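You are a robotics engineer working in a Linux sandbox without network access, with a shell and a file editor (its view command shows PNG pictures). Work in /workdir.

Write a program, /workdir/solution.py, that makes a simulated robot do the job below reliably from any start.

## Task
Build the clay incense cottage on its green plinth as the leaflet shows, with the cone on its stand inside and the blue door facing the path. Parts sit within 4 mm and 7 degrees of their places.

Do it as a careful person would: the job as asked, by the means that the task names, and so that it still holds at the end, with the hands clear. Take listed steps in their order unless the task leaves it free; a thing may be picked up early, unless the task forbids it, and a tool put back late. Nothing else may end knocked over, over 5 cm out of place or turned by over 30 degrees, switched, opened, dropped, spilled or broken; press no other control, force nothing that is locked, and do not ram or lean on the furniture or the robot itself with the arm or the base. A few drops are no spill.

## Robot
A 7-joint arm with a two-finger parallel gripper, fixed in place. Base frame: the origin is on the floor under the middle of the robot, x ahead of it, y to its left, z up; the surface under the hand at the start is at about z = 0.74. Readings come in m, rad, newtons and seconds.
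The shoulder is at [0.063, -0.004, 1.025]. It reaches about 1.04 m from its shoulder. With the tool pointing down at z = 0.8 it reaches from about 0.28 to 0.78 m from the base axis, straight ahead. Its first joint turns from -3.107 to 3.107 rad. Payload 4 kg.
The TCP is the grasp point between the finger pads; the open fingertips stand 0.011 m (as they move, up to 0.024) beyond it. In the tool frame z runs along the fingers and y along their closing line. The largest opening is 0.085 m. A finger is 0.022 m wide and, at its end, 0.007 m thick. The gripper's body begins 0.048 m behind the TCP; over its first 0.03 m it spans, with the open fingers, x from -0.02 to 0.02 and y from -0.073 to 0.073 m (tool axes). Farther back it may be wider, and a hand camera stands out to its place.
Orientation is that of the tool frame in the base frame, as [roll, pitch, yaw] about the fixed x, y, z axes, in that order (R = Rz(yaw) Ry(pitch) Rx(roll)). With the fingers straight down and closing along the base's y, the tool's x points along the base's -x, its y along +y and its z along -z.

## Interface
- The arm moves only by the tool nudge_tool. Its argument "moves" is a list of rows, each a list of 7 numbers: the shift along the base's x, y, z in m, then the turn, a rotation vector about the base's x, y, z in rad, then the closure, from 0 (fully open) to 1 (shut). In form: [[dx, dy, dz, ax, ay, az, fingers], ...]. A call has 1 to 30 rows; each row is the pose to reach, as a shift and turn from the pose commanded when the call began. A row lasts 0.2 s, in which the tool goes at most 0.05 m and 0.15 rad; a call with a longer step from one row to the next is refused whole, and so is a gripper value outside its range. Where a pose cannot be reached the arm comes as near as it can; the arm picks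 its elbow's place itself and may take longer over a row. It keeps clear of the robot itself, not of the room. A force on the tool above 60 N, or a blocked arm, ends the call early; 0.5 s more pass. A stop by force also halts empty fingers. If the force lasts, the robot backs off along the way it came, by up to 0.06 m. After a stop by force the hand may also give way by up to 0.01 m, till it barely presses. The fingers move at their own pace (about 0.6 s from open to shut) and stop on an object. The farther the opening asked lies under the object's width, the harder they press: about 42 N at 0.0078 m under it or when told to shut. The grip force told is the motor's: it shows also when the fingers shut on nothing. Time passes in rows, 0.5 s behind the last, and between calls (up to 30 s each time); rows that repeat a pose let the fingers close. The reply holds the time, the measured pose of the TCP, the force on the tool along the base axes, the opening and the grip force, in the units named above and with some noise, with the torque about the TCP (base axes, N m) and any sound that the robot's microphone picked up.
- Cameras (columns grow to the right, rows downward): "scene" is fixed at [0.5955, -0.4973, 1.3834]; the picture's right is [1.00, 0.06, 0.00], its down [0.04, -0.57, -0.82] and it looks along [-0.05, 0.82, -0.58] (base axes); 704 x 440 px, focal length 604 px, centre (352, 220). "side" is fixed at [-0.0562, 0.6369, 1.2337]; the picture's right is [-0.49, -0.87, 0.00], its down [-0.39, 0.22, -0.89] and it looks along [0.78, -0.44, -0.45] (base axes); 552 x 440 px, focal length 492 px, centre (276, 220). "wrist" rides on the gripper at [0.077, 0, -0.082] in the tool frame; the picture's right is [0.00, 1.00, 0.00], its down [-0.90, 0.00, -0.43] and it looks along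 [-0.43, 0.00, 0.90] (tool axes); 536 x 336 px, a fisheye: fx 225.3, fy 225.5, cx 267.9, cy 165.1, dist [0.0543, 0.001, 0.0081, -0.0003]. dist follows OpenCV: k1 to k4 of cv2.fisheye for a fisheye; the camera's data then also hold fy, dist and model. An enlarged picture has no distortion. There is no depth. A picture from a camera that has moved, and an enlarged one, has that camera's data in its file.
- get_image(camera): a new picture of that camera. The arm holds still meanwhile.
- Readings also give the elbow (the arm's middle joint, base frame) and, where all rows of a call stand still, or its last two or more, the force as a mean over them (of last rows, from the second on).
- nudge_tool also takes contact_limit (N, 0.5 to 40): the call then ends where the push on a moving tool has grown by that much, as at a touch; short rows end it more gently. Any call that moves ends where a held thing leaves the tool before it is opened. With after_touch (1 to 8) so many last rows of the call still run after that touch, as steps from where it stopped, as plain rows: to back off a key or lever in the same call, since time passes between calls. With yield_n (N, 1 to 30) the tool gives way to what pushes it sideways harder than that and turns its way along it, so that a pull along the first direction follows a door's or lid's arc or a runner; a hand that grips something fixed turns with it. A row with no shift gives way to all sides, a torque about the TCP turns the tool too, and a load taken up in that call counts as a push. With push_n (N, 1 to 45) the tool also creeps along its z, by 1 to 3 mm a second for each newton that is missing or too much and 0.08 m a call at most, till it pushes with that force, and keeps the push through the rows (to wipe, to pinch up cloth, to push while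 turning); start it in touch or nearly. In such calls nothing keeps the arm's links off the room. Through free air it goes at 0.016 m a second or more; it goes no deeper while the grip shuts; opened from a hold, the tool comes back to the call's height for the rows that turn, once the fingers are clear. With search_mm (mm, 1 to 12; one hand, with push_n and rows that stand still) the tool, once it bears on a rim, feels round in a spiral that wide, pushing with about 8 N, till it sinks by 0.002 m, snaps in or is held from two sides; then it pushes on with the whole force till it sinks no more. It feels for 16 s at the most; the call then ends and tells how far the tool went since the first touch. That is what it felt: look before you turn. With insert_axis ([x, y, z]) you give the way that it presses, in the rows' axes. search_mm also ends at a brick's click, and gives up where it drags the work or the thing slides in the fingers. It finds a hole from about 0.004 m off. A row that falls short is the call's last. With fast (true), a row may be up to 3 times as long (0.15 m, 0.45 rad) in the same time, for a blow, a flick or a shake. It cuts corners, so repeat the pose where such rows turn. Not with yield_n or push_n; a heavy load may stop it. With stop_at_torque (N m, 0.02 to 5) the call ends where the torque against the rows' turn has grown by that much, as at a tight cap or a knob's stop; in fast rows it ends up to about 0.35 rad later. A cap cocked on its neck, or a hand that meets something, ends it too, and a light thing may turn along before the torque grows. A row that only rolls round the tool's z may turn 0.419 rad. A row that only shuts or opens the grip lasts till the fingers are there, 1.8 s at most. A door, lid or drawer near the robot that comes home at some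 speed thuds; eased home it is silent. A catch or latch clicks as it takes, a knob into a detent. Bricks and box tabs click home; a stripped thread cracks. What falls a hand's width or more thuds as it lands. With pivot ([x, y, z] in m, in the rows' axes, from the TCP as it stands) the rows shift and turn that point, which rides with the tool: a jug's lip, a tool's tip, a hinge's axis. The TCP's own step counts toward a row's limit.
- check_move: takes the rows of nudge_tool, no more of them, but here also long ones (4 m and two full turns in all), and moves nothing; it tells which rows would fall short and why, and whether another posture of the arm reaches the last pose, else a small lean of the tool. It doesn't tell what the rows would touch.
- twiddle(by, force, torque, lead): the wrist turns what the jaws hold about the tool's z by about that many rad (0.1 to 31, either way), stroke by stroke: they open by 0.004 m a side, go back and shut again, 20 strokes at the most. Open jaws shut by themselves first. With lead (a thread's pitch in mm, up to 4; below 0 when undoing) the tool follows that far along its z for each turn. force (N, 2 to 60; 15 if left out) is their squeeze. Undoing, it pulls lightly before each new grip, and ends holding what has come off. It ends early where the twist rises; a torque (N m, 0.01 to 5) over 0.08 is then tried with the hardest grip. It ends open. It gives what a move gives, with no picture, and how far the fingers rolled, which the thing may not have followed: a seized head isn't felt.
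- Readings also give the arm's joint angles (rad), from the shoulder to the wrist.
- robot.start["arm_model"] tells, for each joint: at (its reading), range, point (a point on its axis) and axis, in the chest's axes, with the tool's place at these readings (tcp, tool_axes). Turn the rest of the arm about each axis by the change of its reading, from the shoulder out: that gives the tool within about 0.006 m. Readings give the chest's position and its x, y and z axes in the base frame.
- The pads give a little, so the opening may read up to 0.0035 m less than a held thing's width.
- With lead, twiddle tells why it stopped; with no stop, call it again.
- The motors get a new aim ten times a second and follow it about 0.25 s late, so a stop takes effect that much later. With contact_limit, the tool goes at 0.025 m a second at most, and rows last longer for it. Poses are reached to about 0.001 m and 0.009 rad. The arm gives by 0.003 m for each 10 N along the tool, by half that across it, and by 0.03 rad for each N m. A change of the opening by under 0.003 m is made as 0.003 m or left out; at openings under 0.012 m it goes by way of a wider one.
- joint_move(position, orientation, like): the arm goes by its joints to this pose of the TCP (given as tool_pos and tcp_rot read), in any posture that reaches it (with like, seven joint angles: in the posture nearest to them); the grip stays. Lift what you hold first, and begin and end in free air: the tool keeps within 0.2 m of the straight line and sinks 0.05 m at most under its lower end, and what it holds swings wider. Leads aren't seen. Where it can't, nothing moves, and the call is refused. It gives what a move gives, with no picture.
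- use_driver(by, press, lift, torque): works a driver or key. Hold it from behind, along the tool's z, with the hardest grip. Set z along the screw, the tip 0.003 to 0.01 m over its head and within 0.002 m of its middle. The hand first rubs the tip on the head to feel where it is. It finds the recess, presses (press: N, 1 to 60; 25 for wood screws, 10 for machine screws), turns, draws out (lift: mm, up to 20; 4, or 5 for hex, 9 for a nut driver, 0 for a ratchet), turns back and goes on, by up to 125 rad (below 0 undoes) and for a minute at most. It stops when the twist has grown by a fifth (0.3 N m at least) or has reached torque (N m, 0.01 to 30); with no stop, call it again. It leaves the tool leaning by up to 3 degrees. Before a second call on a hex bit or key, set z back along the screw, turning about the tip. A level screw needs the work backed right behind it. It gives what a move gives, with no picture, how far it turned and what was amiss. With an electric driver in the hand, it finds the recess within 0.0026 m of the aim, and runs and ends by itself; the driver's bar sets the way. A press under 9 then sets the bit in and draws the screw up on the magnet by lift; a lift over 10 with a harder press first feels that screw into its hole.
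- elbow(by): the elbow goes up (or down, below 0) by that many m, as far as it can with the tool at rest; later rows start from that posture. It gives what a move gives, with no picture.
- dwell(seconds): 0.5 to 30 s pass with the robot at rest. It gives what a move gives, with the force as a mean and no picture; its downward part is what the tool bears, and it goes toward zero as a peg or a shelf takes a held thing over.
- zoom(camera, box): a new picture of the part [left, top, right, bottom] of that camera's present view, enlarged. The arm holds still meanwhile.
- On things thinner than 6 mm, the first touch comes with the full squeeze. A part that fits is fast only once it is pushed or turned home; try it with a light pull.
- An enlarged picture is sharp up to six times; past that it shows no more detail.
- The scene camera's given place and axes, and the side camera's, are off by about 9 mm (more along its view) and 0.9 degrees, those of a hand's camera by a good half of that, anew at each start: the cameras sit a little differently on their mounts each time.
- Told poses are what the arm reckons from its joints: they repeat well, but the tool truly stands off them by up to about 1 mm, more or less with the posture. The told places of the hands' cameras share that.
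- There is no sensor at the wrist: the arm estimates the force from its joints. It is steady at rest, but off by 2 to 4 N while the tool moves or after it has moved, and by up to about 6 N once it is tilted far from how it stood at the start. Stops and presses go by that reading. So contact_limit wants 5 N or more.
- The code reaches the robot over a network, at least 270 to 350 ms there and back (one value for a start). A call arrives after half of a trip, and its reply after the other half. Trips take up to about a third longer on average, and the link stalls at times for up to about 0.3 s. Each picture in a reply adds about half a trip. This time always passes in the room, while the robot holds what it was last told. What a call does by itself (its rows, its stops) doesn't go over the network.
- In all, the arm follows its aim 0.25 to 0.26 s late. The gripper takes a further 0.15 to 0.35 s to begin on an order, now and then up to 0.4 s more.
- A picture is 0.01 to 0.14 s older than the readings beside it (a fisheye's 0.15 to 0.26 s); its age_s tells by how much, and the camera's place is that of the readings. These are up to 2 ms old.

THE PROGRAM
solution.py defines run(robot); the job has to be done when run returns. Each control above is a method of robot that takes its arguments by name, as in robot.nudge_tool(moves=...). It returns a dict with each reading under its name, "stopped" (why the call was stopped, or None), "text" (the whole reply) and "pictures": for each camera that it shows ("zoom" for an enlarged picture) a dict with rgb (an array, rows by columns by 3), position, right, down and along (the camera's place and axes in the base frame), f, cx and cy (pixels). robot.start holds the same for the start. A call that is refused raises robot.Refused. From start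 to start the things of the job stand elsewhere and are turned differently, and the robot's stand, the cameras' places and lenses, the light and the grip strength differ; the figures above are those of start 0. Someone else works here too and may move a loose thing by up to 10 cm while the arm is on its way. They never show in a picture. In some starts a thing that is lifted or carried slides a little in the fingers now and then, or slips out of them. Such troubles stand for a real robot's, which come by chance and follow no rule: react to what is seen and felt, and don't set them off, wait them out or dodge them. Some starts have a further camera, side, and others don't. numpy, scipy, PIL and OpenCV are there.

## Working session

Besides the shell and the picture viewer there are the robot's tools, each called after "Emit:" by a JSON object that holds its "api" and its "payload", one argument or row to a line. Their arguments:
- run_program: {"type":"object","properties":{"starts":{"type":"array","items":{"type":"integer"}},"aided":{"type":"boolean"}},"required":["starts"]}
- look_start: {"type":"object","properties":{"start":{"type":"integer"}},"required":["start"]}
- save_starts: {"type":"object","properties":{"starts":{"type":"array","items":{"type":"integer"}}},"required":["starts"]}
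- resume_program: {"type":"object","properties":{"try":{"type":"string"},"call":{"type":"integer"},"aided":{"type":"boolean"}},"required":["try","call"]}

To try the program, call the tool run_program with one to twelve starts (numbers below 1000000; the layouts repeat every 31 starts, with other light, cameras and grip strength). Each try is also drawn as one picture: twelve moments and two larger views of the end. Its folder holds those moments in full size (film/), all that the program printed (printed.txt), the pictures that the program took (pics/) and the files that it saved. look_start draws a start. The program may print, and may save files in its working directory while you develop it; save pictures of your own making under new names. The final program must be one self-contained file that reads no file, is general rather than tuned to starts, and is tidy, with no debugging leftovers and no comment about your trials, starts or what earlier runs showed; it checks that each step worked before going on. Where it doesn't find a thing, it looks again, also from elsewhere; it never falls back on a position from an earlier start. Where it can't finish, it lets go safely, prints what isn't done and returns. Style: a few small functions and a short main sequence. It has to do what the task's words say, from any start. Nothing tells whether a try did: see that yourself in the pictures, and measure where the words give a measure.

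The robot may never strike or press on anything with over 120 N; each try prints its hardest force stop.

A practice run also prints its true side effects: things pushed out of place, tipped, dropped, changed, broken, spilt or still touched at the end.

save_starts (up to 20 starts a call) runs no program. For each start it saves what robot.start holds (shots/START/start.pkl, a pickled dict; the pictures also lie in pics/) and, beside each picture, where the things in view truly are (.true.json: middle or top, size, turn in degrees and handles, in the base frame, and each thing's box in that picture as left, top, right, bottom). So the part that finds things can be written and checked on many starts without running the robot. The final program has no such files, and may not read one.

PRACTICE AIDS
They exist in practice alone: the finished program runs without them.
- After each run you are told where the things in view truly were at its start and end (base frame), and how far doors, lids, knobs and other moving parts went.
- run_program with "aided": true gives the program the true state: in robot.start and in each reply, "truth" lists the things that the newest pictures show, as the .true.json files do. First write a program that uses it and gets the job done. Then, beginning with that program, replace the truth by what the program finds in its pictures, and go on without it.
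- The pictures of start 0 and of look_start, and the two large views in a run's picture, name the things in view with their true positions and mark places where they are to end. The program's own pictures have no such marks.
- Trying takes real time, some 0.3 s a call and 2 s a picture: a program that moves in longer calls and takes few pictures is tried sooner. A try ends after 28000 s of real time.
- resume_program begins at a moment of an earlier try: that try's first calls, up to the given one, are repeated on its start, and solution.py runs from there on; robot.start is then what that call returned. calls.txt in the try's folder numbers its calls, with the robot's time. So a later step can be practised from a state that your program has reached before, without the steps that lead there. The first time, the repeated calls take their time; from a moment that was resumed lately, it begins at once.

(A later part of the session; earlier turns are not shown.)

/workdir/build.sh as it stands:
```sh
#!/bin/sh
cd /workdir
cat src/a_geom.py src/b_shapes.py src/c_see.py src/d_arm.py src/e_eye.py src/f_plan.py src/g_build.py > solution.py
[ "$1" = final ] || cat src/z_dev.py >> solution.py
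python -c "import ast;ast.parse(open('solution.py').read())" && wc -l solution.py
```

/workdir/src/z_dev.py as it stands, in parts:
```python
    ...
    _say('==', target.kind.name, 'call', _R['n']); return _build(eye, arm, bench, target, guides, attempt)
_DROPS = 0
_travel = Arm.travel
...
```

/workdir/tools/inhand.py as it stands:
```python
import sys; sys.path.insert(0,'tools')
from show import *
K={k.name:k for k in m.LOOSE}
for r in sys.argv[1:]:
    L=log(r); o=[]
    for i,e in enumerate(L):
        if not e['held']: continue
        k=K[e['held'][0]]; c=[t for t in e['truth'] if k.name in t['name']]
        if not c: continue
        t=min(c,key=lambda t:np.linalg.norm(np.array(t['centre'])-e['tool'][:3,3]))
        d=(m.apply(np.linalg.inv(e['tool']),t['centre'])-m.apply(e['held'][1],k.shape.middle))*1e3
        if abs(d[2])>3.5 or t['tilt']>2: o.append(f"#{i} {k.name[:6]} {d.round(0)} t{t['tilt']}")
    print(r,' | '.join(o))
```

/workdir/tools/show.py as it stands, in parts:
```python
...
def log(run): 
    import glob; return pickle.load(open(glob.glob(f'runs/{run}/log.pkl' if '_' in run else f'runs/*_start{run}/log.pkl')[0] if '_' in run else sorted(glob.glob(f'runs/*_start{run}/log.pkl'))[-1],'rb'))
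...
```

Emit:
{"api": "run_program", "payload": {
  "starts": [10,14,18,32,34,36,38,42],
  "aided": true
}}

```text
start 10: the program ran to its end; ended at 815 s after 460 calls; force stops 0; side effects: none; picture: runs/017_start10/film.png
truly, at the start (base frame, m): cottage plinth middle [0.652, 0.133, 0.75], turned 34.0 degrees; grooved post middle [0.516, 0.003, 0.78], turned 104.0 degrees; grooved post middle [0.554, 0.03, 0.78], turned -175.0 degrees; grooved post middle [0.436, 0.149, 0.78], turned 79.0 degrees; grooved post middle [0.771, 0.036, 0.78], turned -155.0 degrees; square window wall middle [0.425, 0.342, 0.778], turned 57.0 degrees; door wall middle [0.461, 0.319, 0.778], turned 57.0 degrees; square window wall middle [0.496, 0.297, 0.778], turned 57.0 degrees; round window wall middle [0.531, 0.274, 0.778], turned 57.0 degrees; incense stand middle [0.357, 0.252, 0.752], turned -169.0 degrees; incense cone middle [0.296, 0.233, 0.755], turned -125.0 degrees; cottage roof middle [0.829, -0.107, 0.779], turned -176.0 degrees; cottage chimney middle [0.486, 0.097, 0.755], turned -14.0 degrees; slotted drying block middle [0.478, 0.308, 0.749], turned -33.0 degrees; cottage leaflet middle [0.837, 0.317, 0.873], turned -38.0 degrees
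truly, at the end (base frame, m): cottage plinth middle [0.652, 0.133, 0.75], turned 34.0 degrees; grooved post middle [0.662, 0.194, 0.786], turned 124.0 degrees; grooved post middle [0.7, 0.137, 0.786], turned -146.0 degrees; grooved post middle [0.593, 0.147, 0.786], turned 124.0 degrees; grooved post middle [0.63, 0.09, 0.786], turned -146.0 degrees; square window wall middle [0.612, 0.119, 0.791], turned -56.0 degrees; door wall middle [0.665, 0.114, 0.791], turned 34.0 degrees; square window wall middle [0.681, 0.166, 0.791], turned -56.0 degrees; round window wall middle [0.627, 0.171, 0.791], turned 34.0 degrees; incense stand middle [0.645, 0.142, 0.758], turned 168.0 degrees; incense cone middle [0.644, 0.143, 0.78], turned -139.0 degrees; cottage roof middle [0.646, 0.143, 0.857], turned -146.0 degrees; cottage chimney middle [0.647, 0.144, 0.903], turned 17.0 degrees; slotted drying block middle [0.478, 0.308, 0.749], turned -33.0 degrees; cottage leaflet middle [0.837, 0.317, 0.873], turned -38.0 degrees
812 The cottage is built.
pecks 1 1 1 1 1 2 1 1 3 1 1 4 pics 102 real 791

start 14: the program ran to its end; ended at 789 s after 460 calls; force stops 0; side effects: none; picture: runs/017_start14/film.png
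truly, at the start (base frame, m): cottage plinth middle [0.642, 0.21, 0.75], turned 106.0 degrees; grooved post middle [0.51, 0.034, 0.78], turned 64.0 degrees; grooved post middle [0.626, 0.012, 0.78], turned 61.0 degrees; grooved post middle [0.68, 0.045, 0.78], turned -67.0 degrees; grooved post middle [0.701, -0.015, 0.78], turned -72.0 degrees; square window wall middle [0.303, 0.323, 0.778], turned 63.0 degrees; door wall middle [0.34, 0.304, 0.778], turned 63.0 degrees; square window wall middle [0.378, 0.285, 0.778], turned 63.0 degrees; round window wall middle [0.415, 0.266, 0.778], turned 63.0 degrees; incense stand middle [0.542, 0.394, 0.752], turned 99.0 degrees; incense cone middle [0.376, 0.463, 0.755], turned -172.0 degrees; cottage roof middle [0.878, 0.066, 0.779], turned -166.0 degrees; cottage chimney middle [0.504, 0.352, 0.755], turned 167.0 degrees; slotted drying block middle [0.359, 0.295, 0.749], turned -27.0 degrees; hand crank middle [0.229, 0.552, 0.751], turned 45.0 degrees
truly, at the end (base frame, m): cottage plinth middle [0.642, 0.21, 0.75], turned 106.0 degrees; grooved post middle [0.588, 0.238, 0.786], turned 105.0 degrees; grooved post middle [0.653, 0.257, 0.786], turned 106.0 degrees; grooved post middle [0.676, 0.176, 0.786], turned -74.0 degrees; grooved post middle [0.611, 0.158, 0.786], turned -74.0 degrees; square window wall middle [0.643, 0.167, 0.791], turned 16.0 degrees; door wall middle [0.664, 0.216, 0.791], turned -74.0 degrees; square window wall middle [0.621, 0.248, 0.791], turned 16.0 degrees; round window wall middle [0.599, 0.198, 0.791], turned 105.0 degrees; incense stand middle [0.633, 0.206, 0.758], turned 72.0 degrees; incense cone middle [0.633, 0.207, 0.78], turned 167.0 degrees; cottage roof middle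 [0.631, 0.207, 0.857], turned -74.0 degrees; cottage chimney middle [0.631, 0.207, 0.903], turned 153.0 degrees; slotted drying block middle [0.359, 0.295, 0.749], turned -27.0 degrees
384 post: it has slid in the fingers
787 The cottage is built.
pecks 1 1 1 1 1 1 2 1 3 1 1 1 1 pics 106 real 701

start 18: the program ran to its end; ended at 748 s after 428 calls; force stops 0; side effects: none; picture: runs/017_start18/film.png
truly, at the start (base frame, m): cottage plinth middle [0.609, 0.374, 0.75], turned 126.0 degrees; grooved post middle [0.396, 0.287, 0.78], turned 83.0 degrees; grooved post middle [0.588, 0.147, 0.78], turned 20.0 degrees; grooved post middle [0.696, 0.118, 0.78], turned 175.0 degrees; grooved post middle [0.498, 0.194, 0.78], turned -45.0 degrees; square window wall middle [0.364, 0.559, 0.778], turned 51.0 degrees; door wall middle [0.397, 0.533, 0.778], turned 51.0 degrees; square window wall middle [0.429, 0.506, 0.778], turned 51.0 degrees; round window wall middle [0.462, 0.48, 0.778], turned 51.0 degrees; incense stand middle [0.435, 0.365, 0.752], turned 76.0 degrees; incense cone middle [0.449, 0.272, 0.755], turned -119.0 degrees; cottage roof middle [0.769, 0.216, 0.779], turned 42.0 degrees; cottage chimney middle [0.544, 0.514, 0.755], turned 149.0 degrees
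truly, at the end (base frame, m): cottage plinth middle [0.609, 0.374, 0.75], turned 126.0 degrees; grooved post middle [0.604, 0.422, 0.786], turned 36.0 degrees; grooved post middle [0.653, 0.354, 0.786], turned 36.0 degrees; grooved post middle [0.549, 0.382, 0.786], turned -144.0 degrees; grooved post middle [0.598, 0.314, 0.786], turned -54.0 degrees; square window wall middle [0.625, 0.334, 0.791], turned 36.0 degrees; door wall middle [0.629, 0.388, 0.791], turned -54.0 degrees; square window wall middle [0.576, 0.403, 0.791], turned 36.0 degrees; round window wall middle [0.573, 0.348, 0.791], turned 126.0 degrees; incense stand middle [0.601, 0.369, 0.758], turned 70.0 degrees; incense cone middle [0.601, 0.368, 0.78], turned -105.0 degrees; cottage roof middle [0.601, 0.367, 0.857], turned -54.0 degrees; cottage chimney middle [0.601, 0.368, 0.903], turned 161.0 degrees; slotted drying block middle [0.413, 0.519, 0.749], turned -39.0 degrees; cottage leaflet middle [0.803, 0.541, 0.873], turned -47.0 degrees
746 The cottage is built.
pecks 1 1 1 1 1 1 1 1 1 1 1 1 pics 102 real 659

start 32: the program ran to its end; ended at 753 s after 426 calls; force stops 0; side effects: none; picture: runs/017_start32/film.png
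truly, at the start (base frame, m): cottage plinth middle [0.671, 0.245, 0.75], turned -82.0 degrees; grooved post middle [0.594, 0.111, 0.78], turned 36.0 degrees; grooved post middle [0.467, 0.275, 0.78], turned 117.0 degrees; grooved post middle [0.593, 0.476, 0.78], turned -168.0 degrees; grooved post middle [0.625, 0.008, 0.78], turned 14.0 degrees; square window wall middle [0.323, 0.465, 0.778], turned 47.0 degrees; door wall middle [0.354, 0.436, 0.778], turned 47.0 degrees; square window wall middle [0.384, 0.407, 0.778], turned 47.0 degrees; round window wall middle [0.415, 0.379, 0.778], turned 47.0 degrees; incense stand middle [0.342, 0.311, 0.752], turned 160.0 degrees; incense cone middle [0.488, 0.329, 0.755], turned 136.0 degrees; cottage roof middle [0.784, 0.057, 0.779], turned -40.0 degrees; cottage chimney middle [0.532, 0.307, 0.755], turned 109.0 degrees
truly, at the end (base frame, m): cottage plinth middle [0.671, 0.245, 0.75], turned -82.0 degrees; grooved post middle [0.641, 0.284, 0.786], turned 8.0 degrees; grooved post middle [0.72, 0.21, 0.786], turned 98.0 degrees; grooved post middle [0.653, 0.2, 0.786], turned -172.0 degrees; grooved post middle [0.708, 0.293, 0.786], turned 8.0 degrees; square window wall middle [0.675, 0.289, 0.791], turned 8.0 degrees; door wall middle [0.646, 0.242, 0.791], turned 98.0 degrees; square window wall middle [0.686, 0.206, 0.791], turned 8.0 degrees; round window wall middle [0.714, 0.252, 0.791], turned -82.0 degrees; incense stand middle [0.681, 0.247, 0.758], turned 144.0 degrees; incense cone middle [0.68, 0.248, 0.78], turned 91.0 degrees; cottage roof middle [0.68, 0.248, 0.857], turned -82.0 degrees; cottage chimney middle [0.68, 0.248, 0.903], turned 101.0 degrees; cottage leaflet middle [0.825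, 0.497, 0.873], turned -50.0 degrees; slotted drying block middle [0.369, 0.422, 0.749], turned -43.0 degrees
751 The cottage is built.
pecks 1 1 1 1 1 1 1 1 1 1 1 1 pics 101 real 684

start 34: the program ran to its end; ended at 1007 s after 555 calls; force stops 0; side effects: none; picture: runs/017_start34/film.png
truly, at the start (base frame, m): cottage plinth middle [0.571, 0.365, 0.75], turned -177.0 degrees; grooved post middle [0.821, 0.168, 0.78], turned 58.0 degrees; grooved post middle [0.647, 0.075, 0.78], turned -116.0 degrees; grooved post middle [0.74, 0.073, 0.78], turned -80.0 degrees; grooved post middle [0.482, 0.156, 0.78], turned 63.0 degrees; square window wall middle [0.255, 0.468, 0.778], turned 29.0 degrees; door wall middle [0.275, 0.432, 0.778], turned 29.0 degrees; square window wall middle [0.295, 0.395, 0.778], turned 29.0 degrees; round window wall middle [0.315, 0.358, 0.778], turned 29.0 degrees; incense stand middle [0.512, 0.681, 0.752], turned 170.0 degrees; incense cone middle [0.451, 0.237, 0.755], turned 67.0 degrees; cottage roof middle [0.71, 0.245, 0.779], turned 43.0 degrees; cottage chimney middle [0.478, 0.538, 0.755], turned -57.0 degrees
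truly, at the end (base frame, m): cottage plinth middle [0.571, 0.365, 0.75], turned -177.0 degrees; grooved post middle [0.615, 0.324, 0.786], turned 93.0 degrees; grooved post middle [0.527, 0.387, 0.786], turned -87.0 degrees; grooved post middle [0.611, 0.392, 0.786], turned -87.0 degrees; grooved post middle [0.531, 0.319, 0.786], turned 3.0 degrees; square window wall middle [0.612, 0.358, 0.791], turned 93.0 degrees; door wall middle [0.568, 0.39, 0.791], turned 3.0 degrees; square window wall middle [0.529, 0.354, 0.791], turned 93.0 degrees; round window wall middle [0.572, 0.322, 0.791], turned 3.0 degrees; incense stand middle [0.571, 0.355, 0.758], turned 139.0 degrees; incense cone middle [0.57, 0.356, 0.78], turned 48.0 degrees; cottage roof middle [0.571, 0.356, 0.857], turned 3.0 degrees; cottage chimney middle [0.57, 0.357, 0.903], turned -35.0 degrees; slotted drying block middle [0.285, 0.414, 0.749], turned -61.0 degrees; cottage leaflet middle [0.801, 0.512, 0.873], turned -35.0 degrees
372 post: it has slid in the fingers
894 roof: it has slid in the fingers
1005 The cottage is built.
pecks 1 1 2 1 1 2 1 1 1 1 1 6 2 1 pics 127 real 1023

start 36: the program ran to its end; ended at 832 s after 481 calls; force stops 0; side effects: none; picture: runs/017_start36/film.png
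truly, at the start (base frame, m): cottage plinth middle [0.552, 0.161, 0.75], turned -47.0 degrees; grooved post middle [0.663, 0.394, 0.78], turned -31.0 degrees; grooved post middle [0.725, 0.086, 0.78], turned -129.0 degrees; grooved post middle [0.716, 0.012, 0.78], turned -28.0 degrees; grooved post middle [0.851, 0.08, 0.78], turned 79.0 degrees; square window wall middle [0.453, 0.449, 0.778], turned 47.0 degrees; door wall middle [0.483, 0.42, 0.778], turned 47.0 degrees; square window wall middle [0.514, 0.392, 0.778], turned 47.0 degrees; round window wall middle [0.545, 0.363, 0.778], turned 47.0 degrees; incense stand middle [0.68, 0.256, 0.752], turned 133.0 degrees; incense cone middle [0.698, 0.529, 0.755], turned -170.0 degrees; cottage roof middle [0.759, 0.206, 0.779], turned -140.0 degrees; cottage chimney middle [0.636, 0.303, 0.755], turned 125.0 degrees; hand crank middle [0.265, 0.587, 0.751], turned 45.0 degrees; spacer block middle [0.156, 0.622, 0.758], turned -45.0 degrees; bearing block middle [0.113, 0.665, 0.755], turned -45.0 degrees
truly, at the end (base frame, m): cottage plinth middle [0.552, 0.16, 0.75], turned -47.0 degrees; grooved post middle [0.556, 0.221, 0.786], turned -47.0 degrees; grooved post middle [0.563, 0.113, 0.786], turned -135.0 degrees; grooved post middle [0.613, 0.16, 0.786], turned 43.0 degrees; grooved post middle [0.505, 0.174, 0.786], turned 133.0 degrees; square window wall middle [0.588, 0.137, 0.791], turned 43.0 degrees; door wall middle [0.533, 0.143, 0.791], turned 133.0 degrees; square window wall middle [0.531, 0.198, 0.791], turned 43.0 degrees; round window wall middle [0.584, 0.19, 0.791], turned -47.0 degrees; incense stand middle [0.559, 0.167, 0.758], turned -175.0 degrees; incense cone middle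 [0.558, 0.168, 0.78], turned 51.0 degrees; cottage roof middle [0.56, 0.166, 0.857], turned 133.0 degrees; cottage chimney middle [0.56, 0.166, 0.903], turned 109.0 degrees; slotted drying block middle [0.499, 0.406, 0.749], turned -43.0 degrees
259 post: it has slid in the fingers
830 The cottage is built.
pecks 1 1 1 2 1 1 1 1 1 2 1 1 1 pics 116 real 779

start 38: the program ran to its end; ended at 716 s after 414 calls; force stops 0; side effects: none; picture: runs/017_start38/film.png
truly, at the start (base frame, m): cottage plinth middle [0.573, 0.201, 0.75], turned -11.0 degrees; grooved post middle [0.348, 0.334, 0.78], turned 42.0 degrees; grooved post middle [0.721, 0.245, 0.78], turned 173.0 degrees; grooved post middle [0.657, 0.089, 0.78], turned 69.0 degrees; grooved post middle [0.647, -0.016, 0.78], turned 154.0 degrees; square window wall middle [0.394, 0.424, 0.778], turned 36.0 degrees; door wall middle [0.419, 0.39, 0.778], turned 36.0 degrees; square window wall middle [0.444, 0.356, 0.778], turned 36.0 degrees; round window wall middle [0.468, 0.322, 0.778], turned 36.0 degrees; incense stand middle [0.545, 0.45, 0.752], turned 93.0 degrees; incense cone middle [0.42, 0.587, 0.755], turned 163.0 degrees; cottage roof middle [0.842, 0.168, 0.779], turned 9.0 degrees; cottage chimney middle [0.512, 0.516, 0.755], turned -137.0 degrees
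truly, at the end (base frame, m): cottage plinth middle [0.573, 0.201, 0.75], turned -11.0 degrees; grooved post middle [0.623, 0.236, 0.786], turned -13.0 degrees; grooved post middle [0.61, 0.169, 0.786], turned 169.0 degrees; grooved post middle [0.541, 0.252, 0.786], turned 78.0 degrees; grooved post middle [0.527, 0.186, 0.786], turned 170.0 degrees; square window wall middle [0.534, 0.219, 0.791], turned 79.0 degrees; door wall middle [0.569, 0.177, 0.791], turned -11.0 degrees; square window wall middle [0.615, 0.202, 0.791], turned 79.0 degrees; round window wall middle [0.582, 0.244, 0.791], turned -11.0 degrees; incense stand middle [0.575, 0.211, 0.758], turned 84.0 degrees; incense cone middle [0.574, 0.211, 0.78], turned 122.0 degrees; cottage roof middle [0.576, 0.211, 0.857], turned -11.0 degrees; cottage chimney middle [0.575, 0.212, 0.903], turned -162.0 degrees; slotted drying block middle [0.431, 0.373, 0.749], turned -54.0 degrees
714 The cottage is built.
pecks 1 1 1 1 1 1 1 1 1 1 1 1 pics 100 real 623

start 42: the program ran to its end; ended at 766 s after 429 calls; force stops 0; side effects: none; picture: runs/017_start42/film.png
truly, at the start (base frame, m): cottage plinth middle [0.623, -0.01, 0.75], turned -147.0 degrees; grooved post middle [0.455, -0.091, 0.78], turned 62.0 degrees; grooved post middle [0.411, 0.165, 0.78], turned 36.0 degrees; grooved post middle [0.688, -0.258, 0.78], turned 127.0 degrees; grooved post middle [0.473, 0.029, 0.78], turned -118.0 degrees; square window wall middle [0.573, 0.278, 0.778], turned -6.0 degrees; door wall middle [0.568, 0.236, 0.778], turned -6.0 degrees; square window wall middle [0.564, 0.195, 0.778], turned -6.0 degrees; round window wall middle [0.56, 0.153, 0.778], turned -6.0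 degrees; incense stand middle [0.441, 0.265, 0.752], turned 55.0 degrees; incense cone middle [0.485, 0.095, 0.755], turned -174.0 degrees; cottage roof middle [0.543, -0.286, 0.779], turned -27.0 degrees; cottage chimney middle [0.672, 0.321, 0.755], turned -110.0 degrees; slotted drying block middle [0.566, 0.216, 0.749], turned -96.0 degrees
truly, at the end (base frame, m): cottage plinth middle [0.623, -0.01, 0.75], turned -147.0 degrees; grooved post middle [0.612, -0.069, 0.786], turned 123.0 degrees; grooved post middle [0.683, -0.023, 0.786], turned 33.0 degrees; grooved post middle [0.645, 0.034, 0.786], turned -147.0 degrees; grooved post middle [0.575, -0.013, 0.786], turned -56.0 degrees; square window wall middle [0.664, 0.006, 0.791], turned -57.0 degrees; door wall middle [0.61, 0.012, 0.791], turned 34.0 degrees; square window wall middle [0.592, -0.041, 0.791], turned -57.0 degrees; round window wall middle [0.647, -0.045, 0.791], turned 34.0 degrees; incense stand middle [0.629, -0.017, 0.758], turned 13.0 degrees; incense cone middle [0.629, -0.016, 0.78], turned 159.0 degrees; cottage roof middle [0.629, -0.017, 0.857], turned 33.0 degrees; cottage chimney middle [0.628, -0.016, 0.903], turned -139.0 degrees; slotted drying block middle [0.566, 0.216, 0.749], turned -96.0 degrees; cottage leaflet middle [0.883, 0.054, 0.873], turned -92.0 degrees
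764 The cottage is built.
pecks 1 1 1 1 2 1 1 1 1 1 1 1 pics 100 real 714
```

```bash
cd /workdir && cat > tools/pecks.sh <<'EOF'
#!/bin/sh
for f in "$@"; do echo -n "${f#runs/}: "; awk '/==/{n=substr($3,1,4); c=0; s=""} /peck/{gsub(/\[|\]/," "); if($5>1.5||$5<-1.5||s!=""){ if(s=="")printf "| %s ",n; s="x"; printf "%s ",$5}}' $f/log.txt; echo; grep -E "FAILED|all round|!!|False" $f/log.txt | cut -c1-130 | head -${N:-6}; done
EOF
chmod +x tools/pecks.sh; N=4 tools/pecks.sh runs/017_*; sed -i 's/abs(d\[2\])>3.5 or t\[.tilt.\]>2/d[2]>4.5/' tools/inhand.py; python tools/inhand.py 10 14 18 32 34 36 38 42
```

```text
017_start10: | post 2.1 | post 11.9 0.1 | squa 67.9 67.9 0.1 | chim 8. 7.8 8.2 0. 
 135.8    #20 loose_parts/inspect FAILED stand q0.32 d 
 638.9    #80 all round door wall [0.462 0.32  0.777] y57 q0.80 err [ 1.  1. -1.] y57.0 t0
017_start14: | stan -3.3 | post 2.4 | post 7.8 | post 10.6 1.4 | squa 92.4 91.6 28.9 | squa 3.9 
 124.9    #20 loose_parts/inspect FAILED stand q0.30 d 
017_start18: 
 141.8    #20 loose_parts/inspect FAILED stand q0.30 d 
 417.6  inspect round window wall [0.396 0.531 0.776] y50 q0.79 err [-66.  51.  -2.] y51.0 t0 -> False
017_start32: 
 145.4    #20 loose_parts/inspect FAILED stand q0.29 d 
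017_start34: | post 9.8 -0.3 | post 17.4 | post 6.7 0.1 | post 2.6 | squa 2.4 | roof 5.8 6. 6.2 5.9 6.2 14.3 | roof 12.4 -0.1 
 145.2    #20 loose_parts/inspect FAILED stand q0.30 d 
017_start36: | cone 1.8 | post 8.3 | post 8.4 -0.2 | post 2.7 | squa 93.5 26.2 
 124.5    #20 loose_parts/inspect FAILED stand q0.31 d 
 277.6    #36 find_plinth/look_round FAILED plinth q0.51 d 
 281.2    #37 find_plinth FAILED plinth q0.52 d 
 474.2    #63 all round None
017_start38: 
 140.6    #20 loose_parts/inspect FAILED stand q0.32 d 
017_start42: | post 11.9 0.1 | roun 5.9 | squa 4.1 
 136.0    #20 loose_parts/inspect FAILED stand q0.30 d 
10 
14 #53 post [ 1. -0.  7.] t1 | #74 square [ 0.  1. 26.] t6 | #75 square [-0. -0. 26.] t6
18 
32 
34 #47 post [ 1. -0.  6.] t0 | #111 roof [-1. -1.  5.] t0 | #112 roof [-1. -1.  5.] t0
36 #35 post [-2. -0.  7.] t17 | #88 square [ 1.  0. 25.] t2 | #89 square [ 1.  0. 25.] t2
38 
42 #60 round  [ 2. -0.  5.] t0 | #61 round  [2. 0. 6.] t0
```

```bash
cd /workdir && sed -i 's/^_DROPS = 0/_DROPS = 4/' src/z_dev.py && ./build.sh
```

```text
1211 solution.py
```

Emit:
{"api": "run_program", "payload": {
  "starts": [43,44,45,46,47,48,49,50],
  "aided": true
}}

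```text
start 43: the program ran to its end; ended at 693 s after 371 calls; force stops 0; side effects: none; picture: runs/018_start43/film.png
truly, at the start (base frame, m): cottage plinth middle [0.473, 0.265, 0.75], turned -135.0 degrees; grooved post middle [0.588, -0.04, 0.78], turned -57.0 degrees; grooved post middle [0.564, 0.116, 0.78], turned 144.0 degrees; grooved post middle [0.57, 0.357, 0.78], turned -81.0 degrees; grooved post middle [0.295, 0.17, 0.78], turned 83.0 degrees; square window wall middle [0.257, 0.44, 0.778], turned 32.0 degrees; door wall middle [0.28, 0.404, 0.778], turned 32.0 degrees; square window wall middle [0.302, 0.369, 0.778], turned 32.0 degrees; round window wall middle [0.325, 0.333, 0.778], turned 32.0 degrees; incense stand middle [0.398, 0.163, 0.752], turned -72.0 degrees; incense cone middle [0.464, 0.467, 0.755], turned 64.0 degrees; cottage roof middle [0.674, 0.027, 0.779], turned -158.0 degrees; cottage chimney middle [0.348, 0.18, 0.755], turned -42.0 degrees; slotted drying block middle [0.291, 0.386, 0.749], turned -58.0 degrees
truly, at the end (base frame, m): cottage plinth middle [0.473, 0.265, 0.75], turned -135.0 degrees; grooved post middle [0.588, -0.04, 0.78], turned -57.0 degrees; grooved post middle [0.564, 0.116, 0.78], turned 144.0 degrees; grooved post middle [0.57, 0.357, 0.78], turned -81.0 degrees; grooved post middle [0.295, 0.17, 0.78], turned 83.0 degrees; square window wall middle [0.257, 0.44, 0.778], turned 32.0 degrees; door wall middle [0.28, 0.404, 0.778], turned 32.0 degrees; square window wall middle [0.302, 0.369, 0.778], turned 32.0 degrees; round window wall middle [0.325, 0.333, 0.778], turned 32.0 degrees; incense stand middle [0.384, 0.203, 0.756], turned 51.0 degrees; incense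 cone middle [0.464, 0.467, 0.755], turned 64.0 degrees; cottage roof middle [0.674, 0.027, 0.779], turned -158.0 degrees; cottage chimney middle [0.345, 0.181, 0.755], turned -44.0 degrees; slotted drying block middle [0.291, 0.386, 0.749], turned -58.0 degrees
155 stand: DROPPED from 26, 0 aside
263 stand: none is to be seen where the hand can take it
370 stand: none is to be seen where the hand can take it
477 stand: none is to be seen where the hand can take it
585 stand: none is to be seen where the hand can take it
689 stand: none is to be seen where the hand can take it
689 Stopped, as stand failed 6 times. Not built in: stand, cone, post, post, post, post, round
pecks 0 0 0 0 0 0 pics 121 real 723

start 44: the program ran to its end; ended at 1358 s after 780 calls; force stops 0; side effects: none; picture: runs/018_start44/film.png
truly, at the start (base frame, m): cottage plinth middle [0.662, 0.091, 0.75], turned -116.0 degrees; grooved post middle [0.618, 0.235, 0.78], turned 45.0 degrees; grooved post middle [0.746, -0.004, 0.78], turned -178.0 degrees; grooved post middle [0.686, -0.076, 0.78], turned -141.0 degrees; grooved post middle [0.545, -0.012, 0.78], turned -67.0 degrees; square window wall middle [0.431, 0.281, 0.778], turned 22.0 degrees; door wall middle [0.447, 0.242, 0.778], turned 22.0 degrees; square window wall middle [0.463, 0.203, 0.778], turned 22.0 degrees; round window wall middle [0.479, 0.164, 0.778], turned 22.0 degrees; incense stand middle [0.58, -0.054, 0.752], turned -73.0 degrees; incense cone middle [0.356, 0.326, 0.755], turned -148.0 degrees; cottage roof middle [0.839, -0.085, 0.779], turned -74.0 degrees; cottage chimney middle [0.352, 0.117, 0.755], turned -133.0 degrees; hand crank middle [0.229, 0.481, 0.751], turned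 45.0 degrees; slotted drying block middle [0.455, 0.223, 0.749], turned -68.0 degrees; feed board middle [0.24, 0.608, 0.775], turned 45.0 degrees
truly, at the end (base frame, m): cottage plinth middle [0.662, 0.091, 0.75], turned -116.0 degrees; grooved post middle [0.72, 0.11, 0.786], turned 154.0 degrees; grooved post middle [0.659, 0.139, 0.786], turned 154.0 degrees; grooved post middle [0.622, 0.064, 0.786], turned -116.0 degrees; grooved post middle [0.684, 0.034, 0.786], turned -116.0 degrees; square window wall middle [0.69, 0.125, 0.791], turned -26.0 degrees; door wall middle [0.446, 0.242, 0.778], turned 22.0 degrees; square window wall middle [0.437, 0.193, 0.785], turned 22.0 degrees; round window wall middle [0.703, 0.072, 0.791], turned -116.0 degrees; incense stand middle [0.671, 0.087, 0.758], turned -35.0 degrees; incense cone middle [0.67, 0.088, 0.78], turned 171.0 degrees; cottage roof middle [0.839, -0.085, 0.779], turned -74.0 degrees; cottage chimney middle [0.352, 0.117, 0.755], turned -133.0 degrees; slotted drying block middle [0.454, 0.223, 0.749], turned -68.0 degrees
244 post: DROPPED from 27, 0 aside
321 post: DROPPED from 32, 0 aside
375 post: it had to be laid down another way
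464 post: it has slid in the fingers
806 square window wall: DROPPED from 34, 0 aside
946 square window wall: none is to be seen where the hand can take it
1110 square window wall: none is to be seen where the hand can take it
1271 square window wall: none is to be seen where the hand can take it
1308 square window wall: it has been moved
1356 square window wall: it has been moved
1356 Stopped, as square window wall failed 6 times. Not built in: square window wall, door wall
pecks 1 1 0 1 0 1 5 2 1 1 1 1 0 0 0 0 0 0 pics 208 real 1449

start 45: the program ran to its end; ended at 634 s after 351 calls; force stops 0; side effects: none; picture: runs/018_start45/film.png
truly, at the start (base frame, m): cottage plinth middle [0.642, 0.21, 0.75], turned 106.0 degrees; grooved post middle [0.51, 0.034, 0.78], turned 64.0 degrees; grooved post middle [0.626, 0.012, 0.78], turned 61.0 degrees; grooved post middle [0.68, 0.045, 0.78], turned -67.0 degrees; grooved post middle [0.701, -0.015, 0.78], turned -72.0 degrees; square window wall middle [0.303, 0.323, 0.778], turned 63.0 degrees; door wall middle [0.34, 0.304, 0.778], turned 63.0 degrees; square window wall middle [0.378, 0.285, 0.778], turned 63.0 degrees; round window wall middle [0.415, 0.266, 0.778], turned 63.0 degrees; incense stand middle [0.542, 0.394, 0.752], turned 99.0 degrees; incense cone middle [0.376, 0.463, 0.755], turned -172.0 degrees; cottage roof middle [0.878, 0.066, 0.779], turned -166.0 degrees; cottage chimney middle [0.504, 0.352, 0.755], turned 167.0 degrees; slotted drying block middle [0.359, 0.295, 0.749], turned -27.0 degrees
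truly, at the end (base frame, m): cottage plinth middle [0.642, 0.21, 0.75], turned 106.0 degrees; grooved post middle [0.51, 0.034, 0.78], turned 64.0 degrees; grooved post middle [0.626, 0.012, 0.78], turned 61.0 degrees; grooved post middle [0.68, 0.045, 0.78], turned -67.0 degrees; grooved post middle [0.701, -0.015, 0.78], turned -72.0 degrees; square window wall middle [0.303, 0.323, 0.778], turned 63.0 degrees; door wall middle [0.34, 0.304, 0.778], turned 63.0 degrees; square window wall middle [0.378, 0.285, 0.778], turned 63.0 degrees; round window wall middle [0.415, 0.266, 0.778], turned 63.0 degrees; incense stand middle [0.633, 0.206, 0.758], turned 75.0 degrees; incense cone middle [0.656, 0.563, 0.748], turned 145.0 degrees; cottage roof middle [0.878, 0.066, 0.779], turned -166.0 degrees; cottage chimney middle [0.504, 0.352, 0.755], turned 167.0 degrees; cottage leaflet middle [0.861, 0.425, 0.873], turned -40.0 degrees
155 stand: DROPPED from 101, 47 aside
242 cone: DROPPED from 40, 0 aside
292 cone: it had to be laid down another way
330 cone: the fingers did not close on it
424 cone: none is to be seen where the hand can take it
525 cone: none is to be seen where the hand can take it
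631 cone: none is to be seen where the hand can take it
631 Stopped, as cone failed 6 times. Not built in: cone, post, post, post, post, round window 
pecks 0 1 0 1 0 0 0 0 pics 102 real 567

start 46: the program ran to its end; ended at 1294 s after 706 calls; force stops 0; side effects: none; picture: runs/018_start46/film.png
truly, at the start (base frame, m): cottage plinth middle [0.643, 0.24, 0.75], turned 161.0 degrees; grooved post middle [0.698, -0.002, 0.78], turned -30.0 degrees; grooved post middle [0.848, 0.012, 0.78], turned -1.0 degrees; grooved post middle [0.586, 0.114, 0.78], turned 125.0 degrees; grooved post middle [0.683, 0.389, 0.78], turned 23.0 degrees; square window wall middle [0.384, 0.429, 0.778], turned 48.0 degrees; door wall middle [0.415, 0.4, 0.778], turned 48.0 degrees; square window wall middle [0.446, 0.372, 0.778], turned 48.0 degrees; round window wall middle [0.477, 0.344, 0.778], turned 48.0 degrees; incense stand middle [0.416, 0.199, 0.752], turned 87.0 degrees; incense cone middle [0.534, 0.532, 0.755], turned -24.0 degrees; cottage roof middle [0.804, 0.139, 0.779], turned -144.0 degrees; cottage chimney middle [0.617, 0.409, 0.755], turned 106.0 degrees; hand crank middle [0.265, 0.587, 0.751], turned 45.0 degrees; spacer block middle [0.156, 0.622, 0.758], turned -45.0 degrees; slotted drying block middle [0.43, 0.386, 0.749], turned -42.0 degrees
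truly, at the end (base frame, m): cottage plinth middle [0.643, 0.24, 0.75], turned 161.0 degrees; grooved post middle [0.669, 0.186, 0.786], turned -19.0 degrees; grooved post middle [0.611, 0.277, 0.786], turned 71.0 degrees; grooved post middle [0.69, 0.25, 0.786], turned 71.0 degrees; grooved post middle [0.589, 0.213, 0.786], turned -19.0 degrees; square window wall middle [0.432, 0.384, 0.783], turned 47.0 degrees; door wall middle [0.409, 0.405, 0.778], turned 47.0 degrees; square window wall middle [0.448, 0.369, 0.778], turned 47.0 degrees; round window wall middle [0.628, 0.2, 0.791], turned -19.0 degrees; incense stand middle [0.64, 0.232, 0.758], turned 91.0 degrees; incense cone middle [0.639, 0.232, 0.78], turned -55.0 degrees; cottage roof middle [0.804, 0.139, 0.779], turned -144.0 degrees; cottage chimney middle [0.617, 0.409, 0.755], turned 106.0 degrees; slotted drying block middle [0.428, 0.387, 0.749], turned -43.0 degrees; hand crank middle [0.265, 0.587, 0.751], turned 45.0 degrees; feed board middle [0.276, 0.714, 0.775], turned 45.0 degrees
433 round window wall: DROPPED from 42, 0 aside
534 square window wall: DROPPED from 99, 56 aside
593 square window wall: something is in the fingers' way
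806 square window wall: none is to be seen where the hand can take it
1020 square window wall: none is to be seen where the hand can take it
1237 square window wall: none is to be seen where the hand can take it
1291 square window wall: it has been moved
1291 Stopped, as square window wall failed 6 times. Not built in: square window wall, square wi
pecks 1 1 1 1 1 1 0 1 0 0 0 0 0 0 pics 209 real 1407

start 47: the program ran to its end; ended at 1785 s after 941 calls; force stops 0; side effects: none; picture: runs/018_start47/film.png
truly, at the start (base frame, m): cottage plinth middle [0.614, 0.323, 0.75], turned -60.0 degrees; grooved post middle [0.524, 0.191, 0.78], turned -75.0 degrees; grooved post middle [0.477, 0.219, 0.78], turned 125.0 degrees; grooved post middle [0.743, 0.263, 0.78], turned 74.0 degrees; grooved post middle [0.731, 0.201, 0.78], turned -35.0 degrees; square window wall middle [0.294, 0.438, 0.778], turned 33.0 degrees; door wall middle [0.317, 0.403, 0.778], turned 33.0 degrees; square window wall middle [0.34, 0.367, 0.778], turned 33.0 degrees; round window wall middle [0.363, 0.332, 0.778], turned 33.0 degrees; incense stand middle [0.383, 0.557, 0.752], turned -28.0 degrees; incense cone middle [0.476, 0.656, 0.755], turned -129.0 degrees; cottage roof middle [0.792, 0.117, 0.779], turned 33.0 degrees; cottage chimney middle [0.458, 0.504, 0.755], turned 159.0 degrees; slotted drying block middle [0.328, 0.385, 0.749], turned -57.0 degrees
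truly, at the end (base frame, m): cottage plinth middle [0.614, 0.323, 0.75], turned -60.0 degrees; grooved post middle [0.572, 0.347, 0.786], turned -60.0 degrees; grooved post middle [0.615, 0.275, 0.786], turned 120.0 degrees; grooved post middle [0.632, 0.381, 0.786], turned 31.0 degrees; grooved post middle [0.673, 0.309, 0.786], turned -60.0 degrees; square window wall middle [0.294, 0.438, 0.778], turned 33.0 degrees; door wall middle [0.317, 0.403, 0.778], turned 33.0 degrees; square window wall middle [0.34, 0.367, 0.778], turned 33.0 degrees; round window wall middle [0.475, 0.656, 0.743], turned 147.0 degrees; incense stand middle [0.624, 0.329, 0.758], turned -69.0 degrees; incense cone middle [0.624, 0.328, 0.78], turned -120.0 degrees; cottage roof middle [0.792, 0.117, 0.779], turned 33.0 degrees; cottage chimney middle [0.458, 0.504, 0.755], turned 159.0 degrees; slotted drying block middle [0.328, 0.385, 0.749], turned -57.0 degrees; hand crank middle [0.194, 0.658, 0.751], turned 45.0 degrees; spacer block middle [0.085, 0.693, 0.758], turned -45.0 degrees
334 post: DROPPED from 57, 0 aside
469 round window wall: DROPPED from 76, 0 aside
531 round window wall: it had to be laid down another way
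835 round window wall: none is to be seen where the hand can take it
1139 round window wall: none is to be seen where the hand can take it
1462 round window wall: none is to be seen where the hand can take it
1781 round window wall: none is to be seen where the hand can take it
1781 Stopped, as round window wall failed 6 times. Not built in: round window wall, square wind
pecks 1 1 1 1 0 1 1 0 1 0 0 0 0 pics 285 real 1992

start 48: the program ran to its end; ended at 1120 s after 589 calls; force stops 0; side effects: none; picture: runs/018_start48/film.png
truly, at the start (base frame, m): cottage plinth middle [0.565, 0.159, 0.75], turned -33.0 degrees; grooved post middle [0.347, 0.306, 0.78], turned 121.0 degrees; grooved post middle [0.396, 0.251, 0.78], turned -126.0 degrees; grooved post middle [0.795, 0.127, 0.78], turned -146.0 degrees; grooved post middle [0.446, 0.429, 0.78], turned -153.0 degrees; square window wall middle [0.279, 0.484, 0.778], turned 45.0 degrees; door wall middle [0.308, 0.454, 0.778], turned 45.0 degrees; square window wall middle [0.338, 0.424, 0.778], turned 45.0 degrees; round window wall middle [0.367, 0.394, 0.778], turned 45.0 degrees; incense stand middle [0.441, 0.528, 0.752], turned -6.0 degrees; incense cone middle [0.278, 0.34, 0.755], turned 51.0 degrees; cottage roof middle [0.61, 0.406, 0.779], turned 146.0 degrees; cottage chimney middle [0.508, 0.318, 0.755], turned 138.0 degrees; slotted drying block middle [0.323, 0.439, 0.749], turned -45.0 degrees
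truly, at the end (base frame, m): cottage plinth middle [0.565, 0.159, 0.75], turned -33.0 degrees; grooved post middle [0.553, 0.218, 0.786], turned 147.0 degrees; grooved post middle [0.516, 0.161, 0.786], turned -123.0 degrees; grooved post middle [0.624, 0.172, 0.786], turned -123.0 degrees; grooved post middle [0.587, 0.115, 0.786], turned -123.0 degrees; square window wall middle [0.535, 0.189, 0.791], turned 57.0 degrees; door wall middle [0.551, 0.138, 0.791], turned 147.0 degrees; square window wall middle [0.605, 0.144, 0.791], turned -122.0 degrees; round window wall middle [0.589, 0.194, 0.791], turned -33.0 degrees; incense stand middle [0.571, 0.166, 0.758], turned -51.0 degrees; incense cone middle [0.57, 0.165, 0.78], turned 24.0 degrees; cottage roof middle [0.571, 0.166, 0.857], turned 147.0 degrees; cottage chimney middle [0.277, 0.34, 0.749], turned 175.0 degrees; slotted drying block middle [0.323, 0.438, 0.749], turned -45.0 degrees
524 square window wall: DROPPED from 59, 0 aside
626 square window wall: DROPPED from 62, 0 aside
823 roof: DROPPED from 97, 55 aside
897 chimney: it has been moved
934 chimney: DROPPED from 73, 0 aside
982 chimney: it had to be laid down another way
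1017 chimney: a pose was out of reach
1060 chimney: a pose was out of reach
1117 chimney: a pose was out of reach
1117 Stopped, as chimney failed 6 times. Not built in: chimney
pecks 1 1 1 1 1 1 1 0 1 0 2 1 0 1 0 0 1 0 0 0 pics 138 real 1131

start 49: the program ran to its end; ended at 1556 s after 830 calls; force stops 0; side effects: none; picture: runs/018_start49/film.png
truly, at the start (base frame, m): cottage plinth middle [0.609, 0.374, 0.75], turned 126.0 degrees; grooved post middle [0.396, 0.287, 0.78], turned 83.0 degrees; grooved post middle [0.588, 0.147, 0.78], turned 20.0 degrees; grooved post middle [0.696, 0.118, 0.78], turned 175.0 degrees; grooved post middle [0.498, 0.194, 0.78], turned -45.0 degrees; square window wall middle [0.364, 0.559, 0.778], turned 51.0 degrees; door wall middle [0.397, 0.533, 0.778], turned 51.0 degrees; square window wall middle [0.429, 0.506, 0.778], turned 51.0 degrees; round window wall middle [0.462, 0.48, 0.778], turned 51.0 degrees; incense stand middle [0.435, 0.365, 0.752], turned 76.0 degrees; incense cone middle [0.449, 0.272, 0.755], turned -119.0 degrees; cottage roof middle [0.769, 0.216, 0.779], turned 42.0 degrees; cottage chimney middle [0.544, 0.514, 0.755], turned 149.0 degrees
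truly, at the end (base frame, m): cottage plinth middle [0.609, 0.374, 0.75], turned 126.0 degrees; grooved post middle [0.603, 0.422, 0.786], turned 35.0 degrees; grooved post middle [0.653, 0.354, 0.786], turned 35.0 degrees; grooved post middle [0.549, 0.382, 0.786], turned -145.0 degrees; grooved post middle [0.598, 0.314, 0.786], turned -54.0 degrees; square window wall middle [0.625, 0.334, 0.791], turned 36.0 degrees; door wall middle [0.404, 0.527, 0.778], turned 51.0 degrees; square window wall middle [0.361, 0.415, 0.773], turned -129.0 degrees; round window wall middle [0.574, 0.348, 0.791], turned 126.0 degrees; incense stand middle [0.601, 0.368, 0.758], turned 63.0 degrees; incense cone middle [0.601, 0.368, 0.78], turned -70.0 degrees; cottage roof middle [0.769, 0.216, 0.779], turned 42.0 degrees; cottage chimney middle [0.544, 0.514, 0.755], turned 149.0 degrees; slotted drying block middle [0.417, 0.516, 0.749], turned -39.0 degrees; hand crank middle [0.159, 0.693, 0.751], turned 45.0 degrees; feed board middle [0.17, 0.82, 0.775], turned 45.0 degrees
156 stand: DROPPED from 83, 0 aside
496 round window wall: DROPPED from 43, 0 aside
518 round window wall: stopped in row 6: the held thing left the tool; the commanded pose is n
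759 square window wall: DROPPED from 80, 0 aside
907 square window wall: none is to be seen where the hand can take it
1062 square window wall: none is to be seen where the hand can take it
1215 square window wall: none is to be seen where the hand can take it
1377 square window wall: none is to be seen where the hand can take it
1552 square window wall: none is to be seen where the hand can take it
1552 Stopped, as square window wall failed 6 times. Not built in: square window wall, door wall
pecks 0 1 1 1 1 1 1 0 0 1 1 0 0 0 0 0 0 pics 242 real 1648

start 50: the program ran to its end; ended at 603 s after 323 calls; force stops 0; side effects: none; picture: runs/018_start50/film.png
truly, at the start (base frame, m): cottage plinth middle [0.586, 0.2, 0.75], turned -16.0 degrees; grooved post middle [0.381, 0.165, 0.78], turned 14.0 degrees; grooved post middle [0.711, 0.316, 0.78], turned 175.0 degrees; grooved post middle [0.624, 0.003, 0.78], turned 166.0 degrees; grooved post middle [0.77, 0.166, 0.78], turned -44.0 degrees; square window wall middle [0.337, 0.395, 0.778], turned 63.0 degrees; door wall middle [0.374, 0.376, 0.778], turned 63.0 degrees; square window wall middle [0.412, 0.357, 0.778], turned 63.0 degrees; round window wall middle [0.449, 0.338, 0.778], turned 63.0 degrees; incense stand middle [0.487, 0.084, 0.752], turned -58.0 degrees; incense cone middle [0.309, 0.491, 0.755], turned -158.0 degrees; cottage roof middle [0.74, 0.047, 0.779], turned -125.0 degrees; cottage chimney middle [0.574, 0.481, 0.755], turned -70.0 degrees
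truly, at the end (base frame, m): cottage plinth middle [0.586, 0.2, 0.75], turned -16.0 degrees; grooved post middle [0.381, 0.165, 0.78], turned 14.0 degrees; grooved post middle [0.711, 0.316, 0.78], turned 175.0 degrees; grooved post middle [0.624, 0.003, 0.78], turned 166.0 degrees; grooved post middle [0.77, 0.166, 0.78], turned -44.0 degrees; square window wall middle [0.337, 0.395, 0.778], turned 63.0 degrees; door wall middle [0.374, 0.376, 0.778], turned 63.0 degrees; square window wall middle [0.412, 0.357, 0.778], turned 63.0 degrees; round window wall middle [0.449, 0.338, 0.778], turned 63.0 degrees; incense stand middle [0.589, 0.209, 0.758], turned -50.0 degrees; incense cone middle [0.461, 0.628, 0.748], turned 20.0 degrees; cottage roof middle [0.74, 0.047, 0.779], turned -125.0 degrees; cottage chimney middle [0.574, 0.481, 0.755], turned -70.0 degrees; feed board middle [0.205, 0.714, 0.775], turned 45.0 degrees; hand crank middle [0.194, 0.587, 0.751], turned 45.0 degrees; feed board middle [0.127, 0.792, 0.775], turned 45.0 degrees
203 cone: DROPPED from 83, 0 aside
240 cone: the fingers did not close on it
278 cone: the fingers did not close on it
386 cone: none is to be seen where the hand can take it
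488 cone: none is to be seen where the hand can take it
600 cone: none is to be seen where the hand can take it
600 Stopped, as cone failed 6 times. Not built in: cone, post, post, post, post, round window 
pecks 1 0 0 0 0 0 0 pics 98 real 505
```

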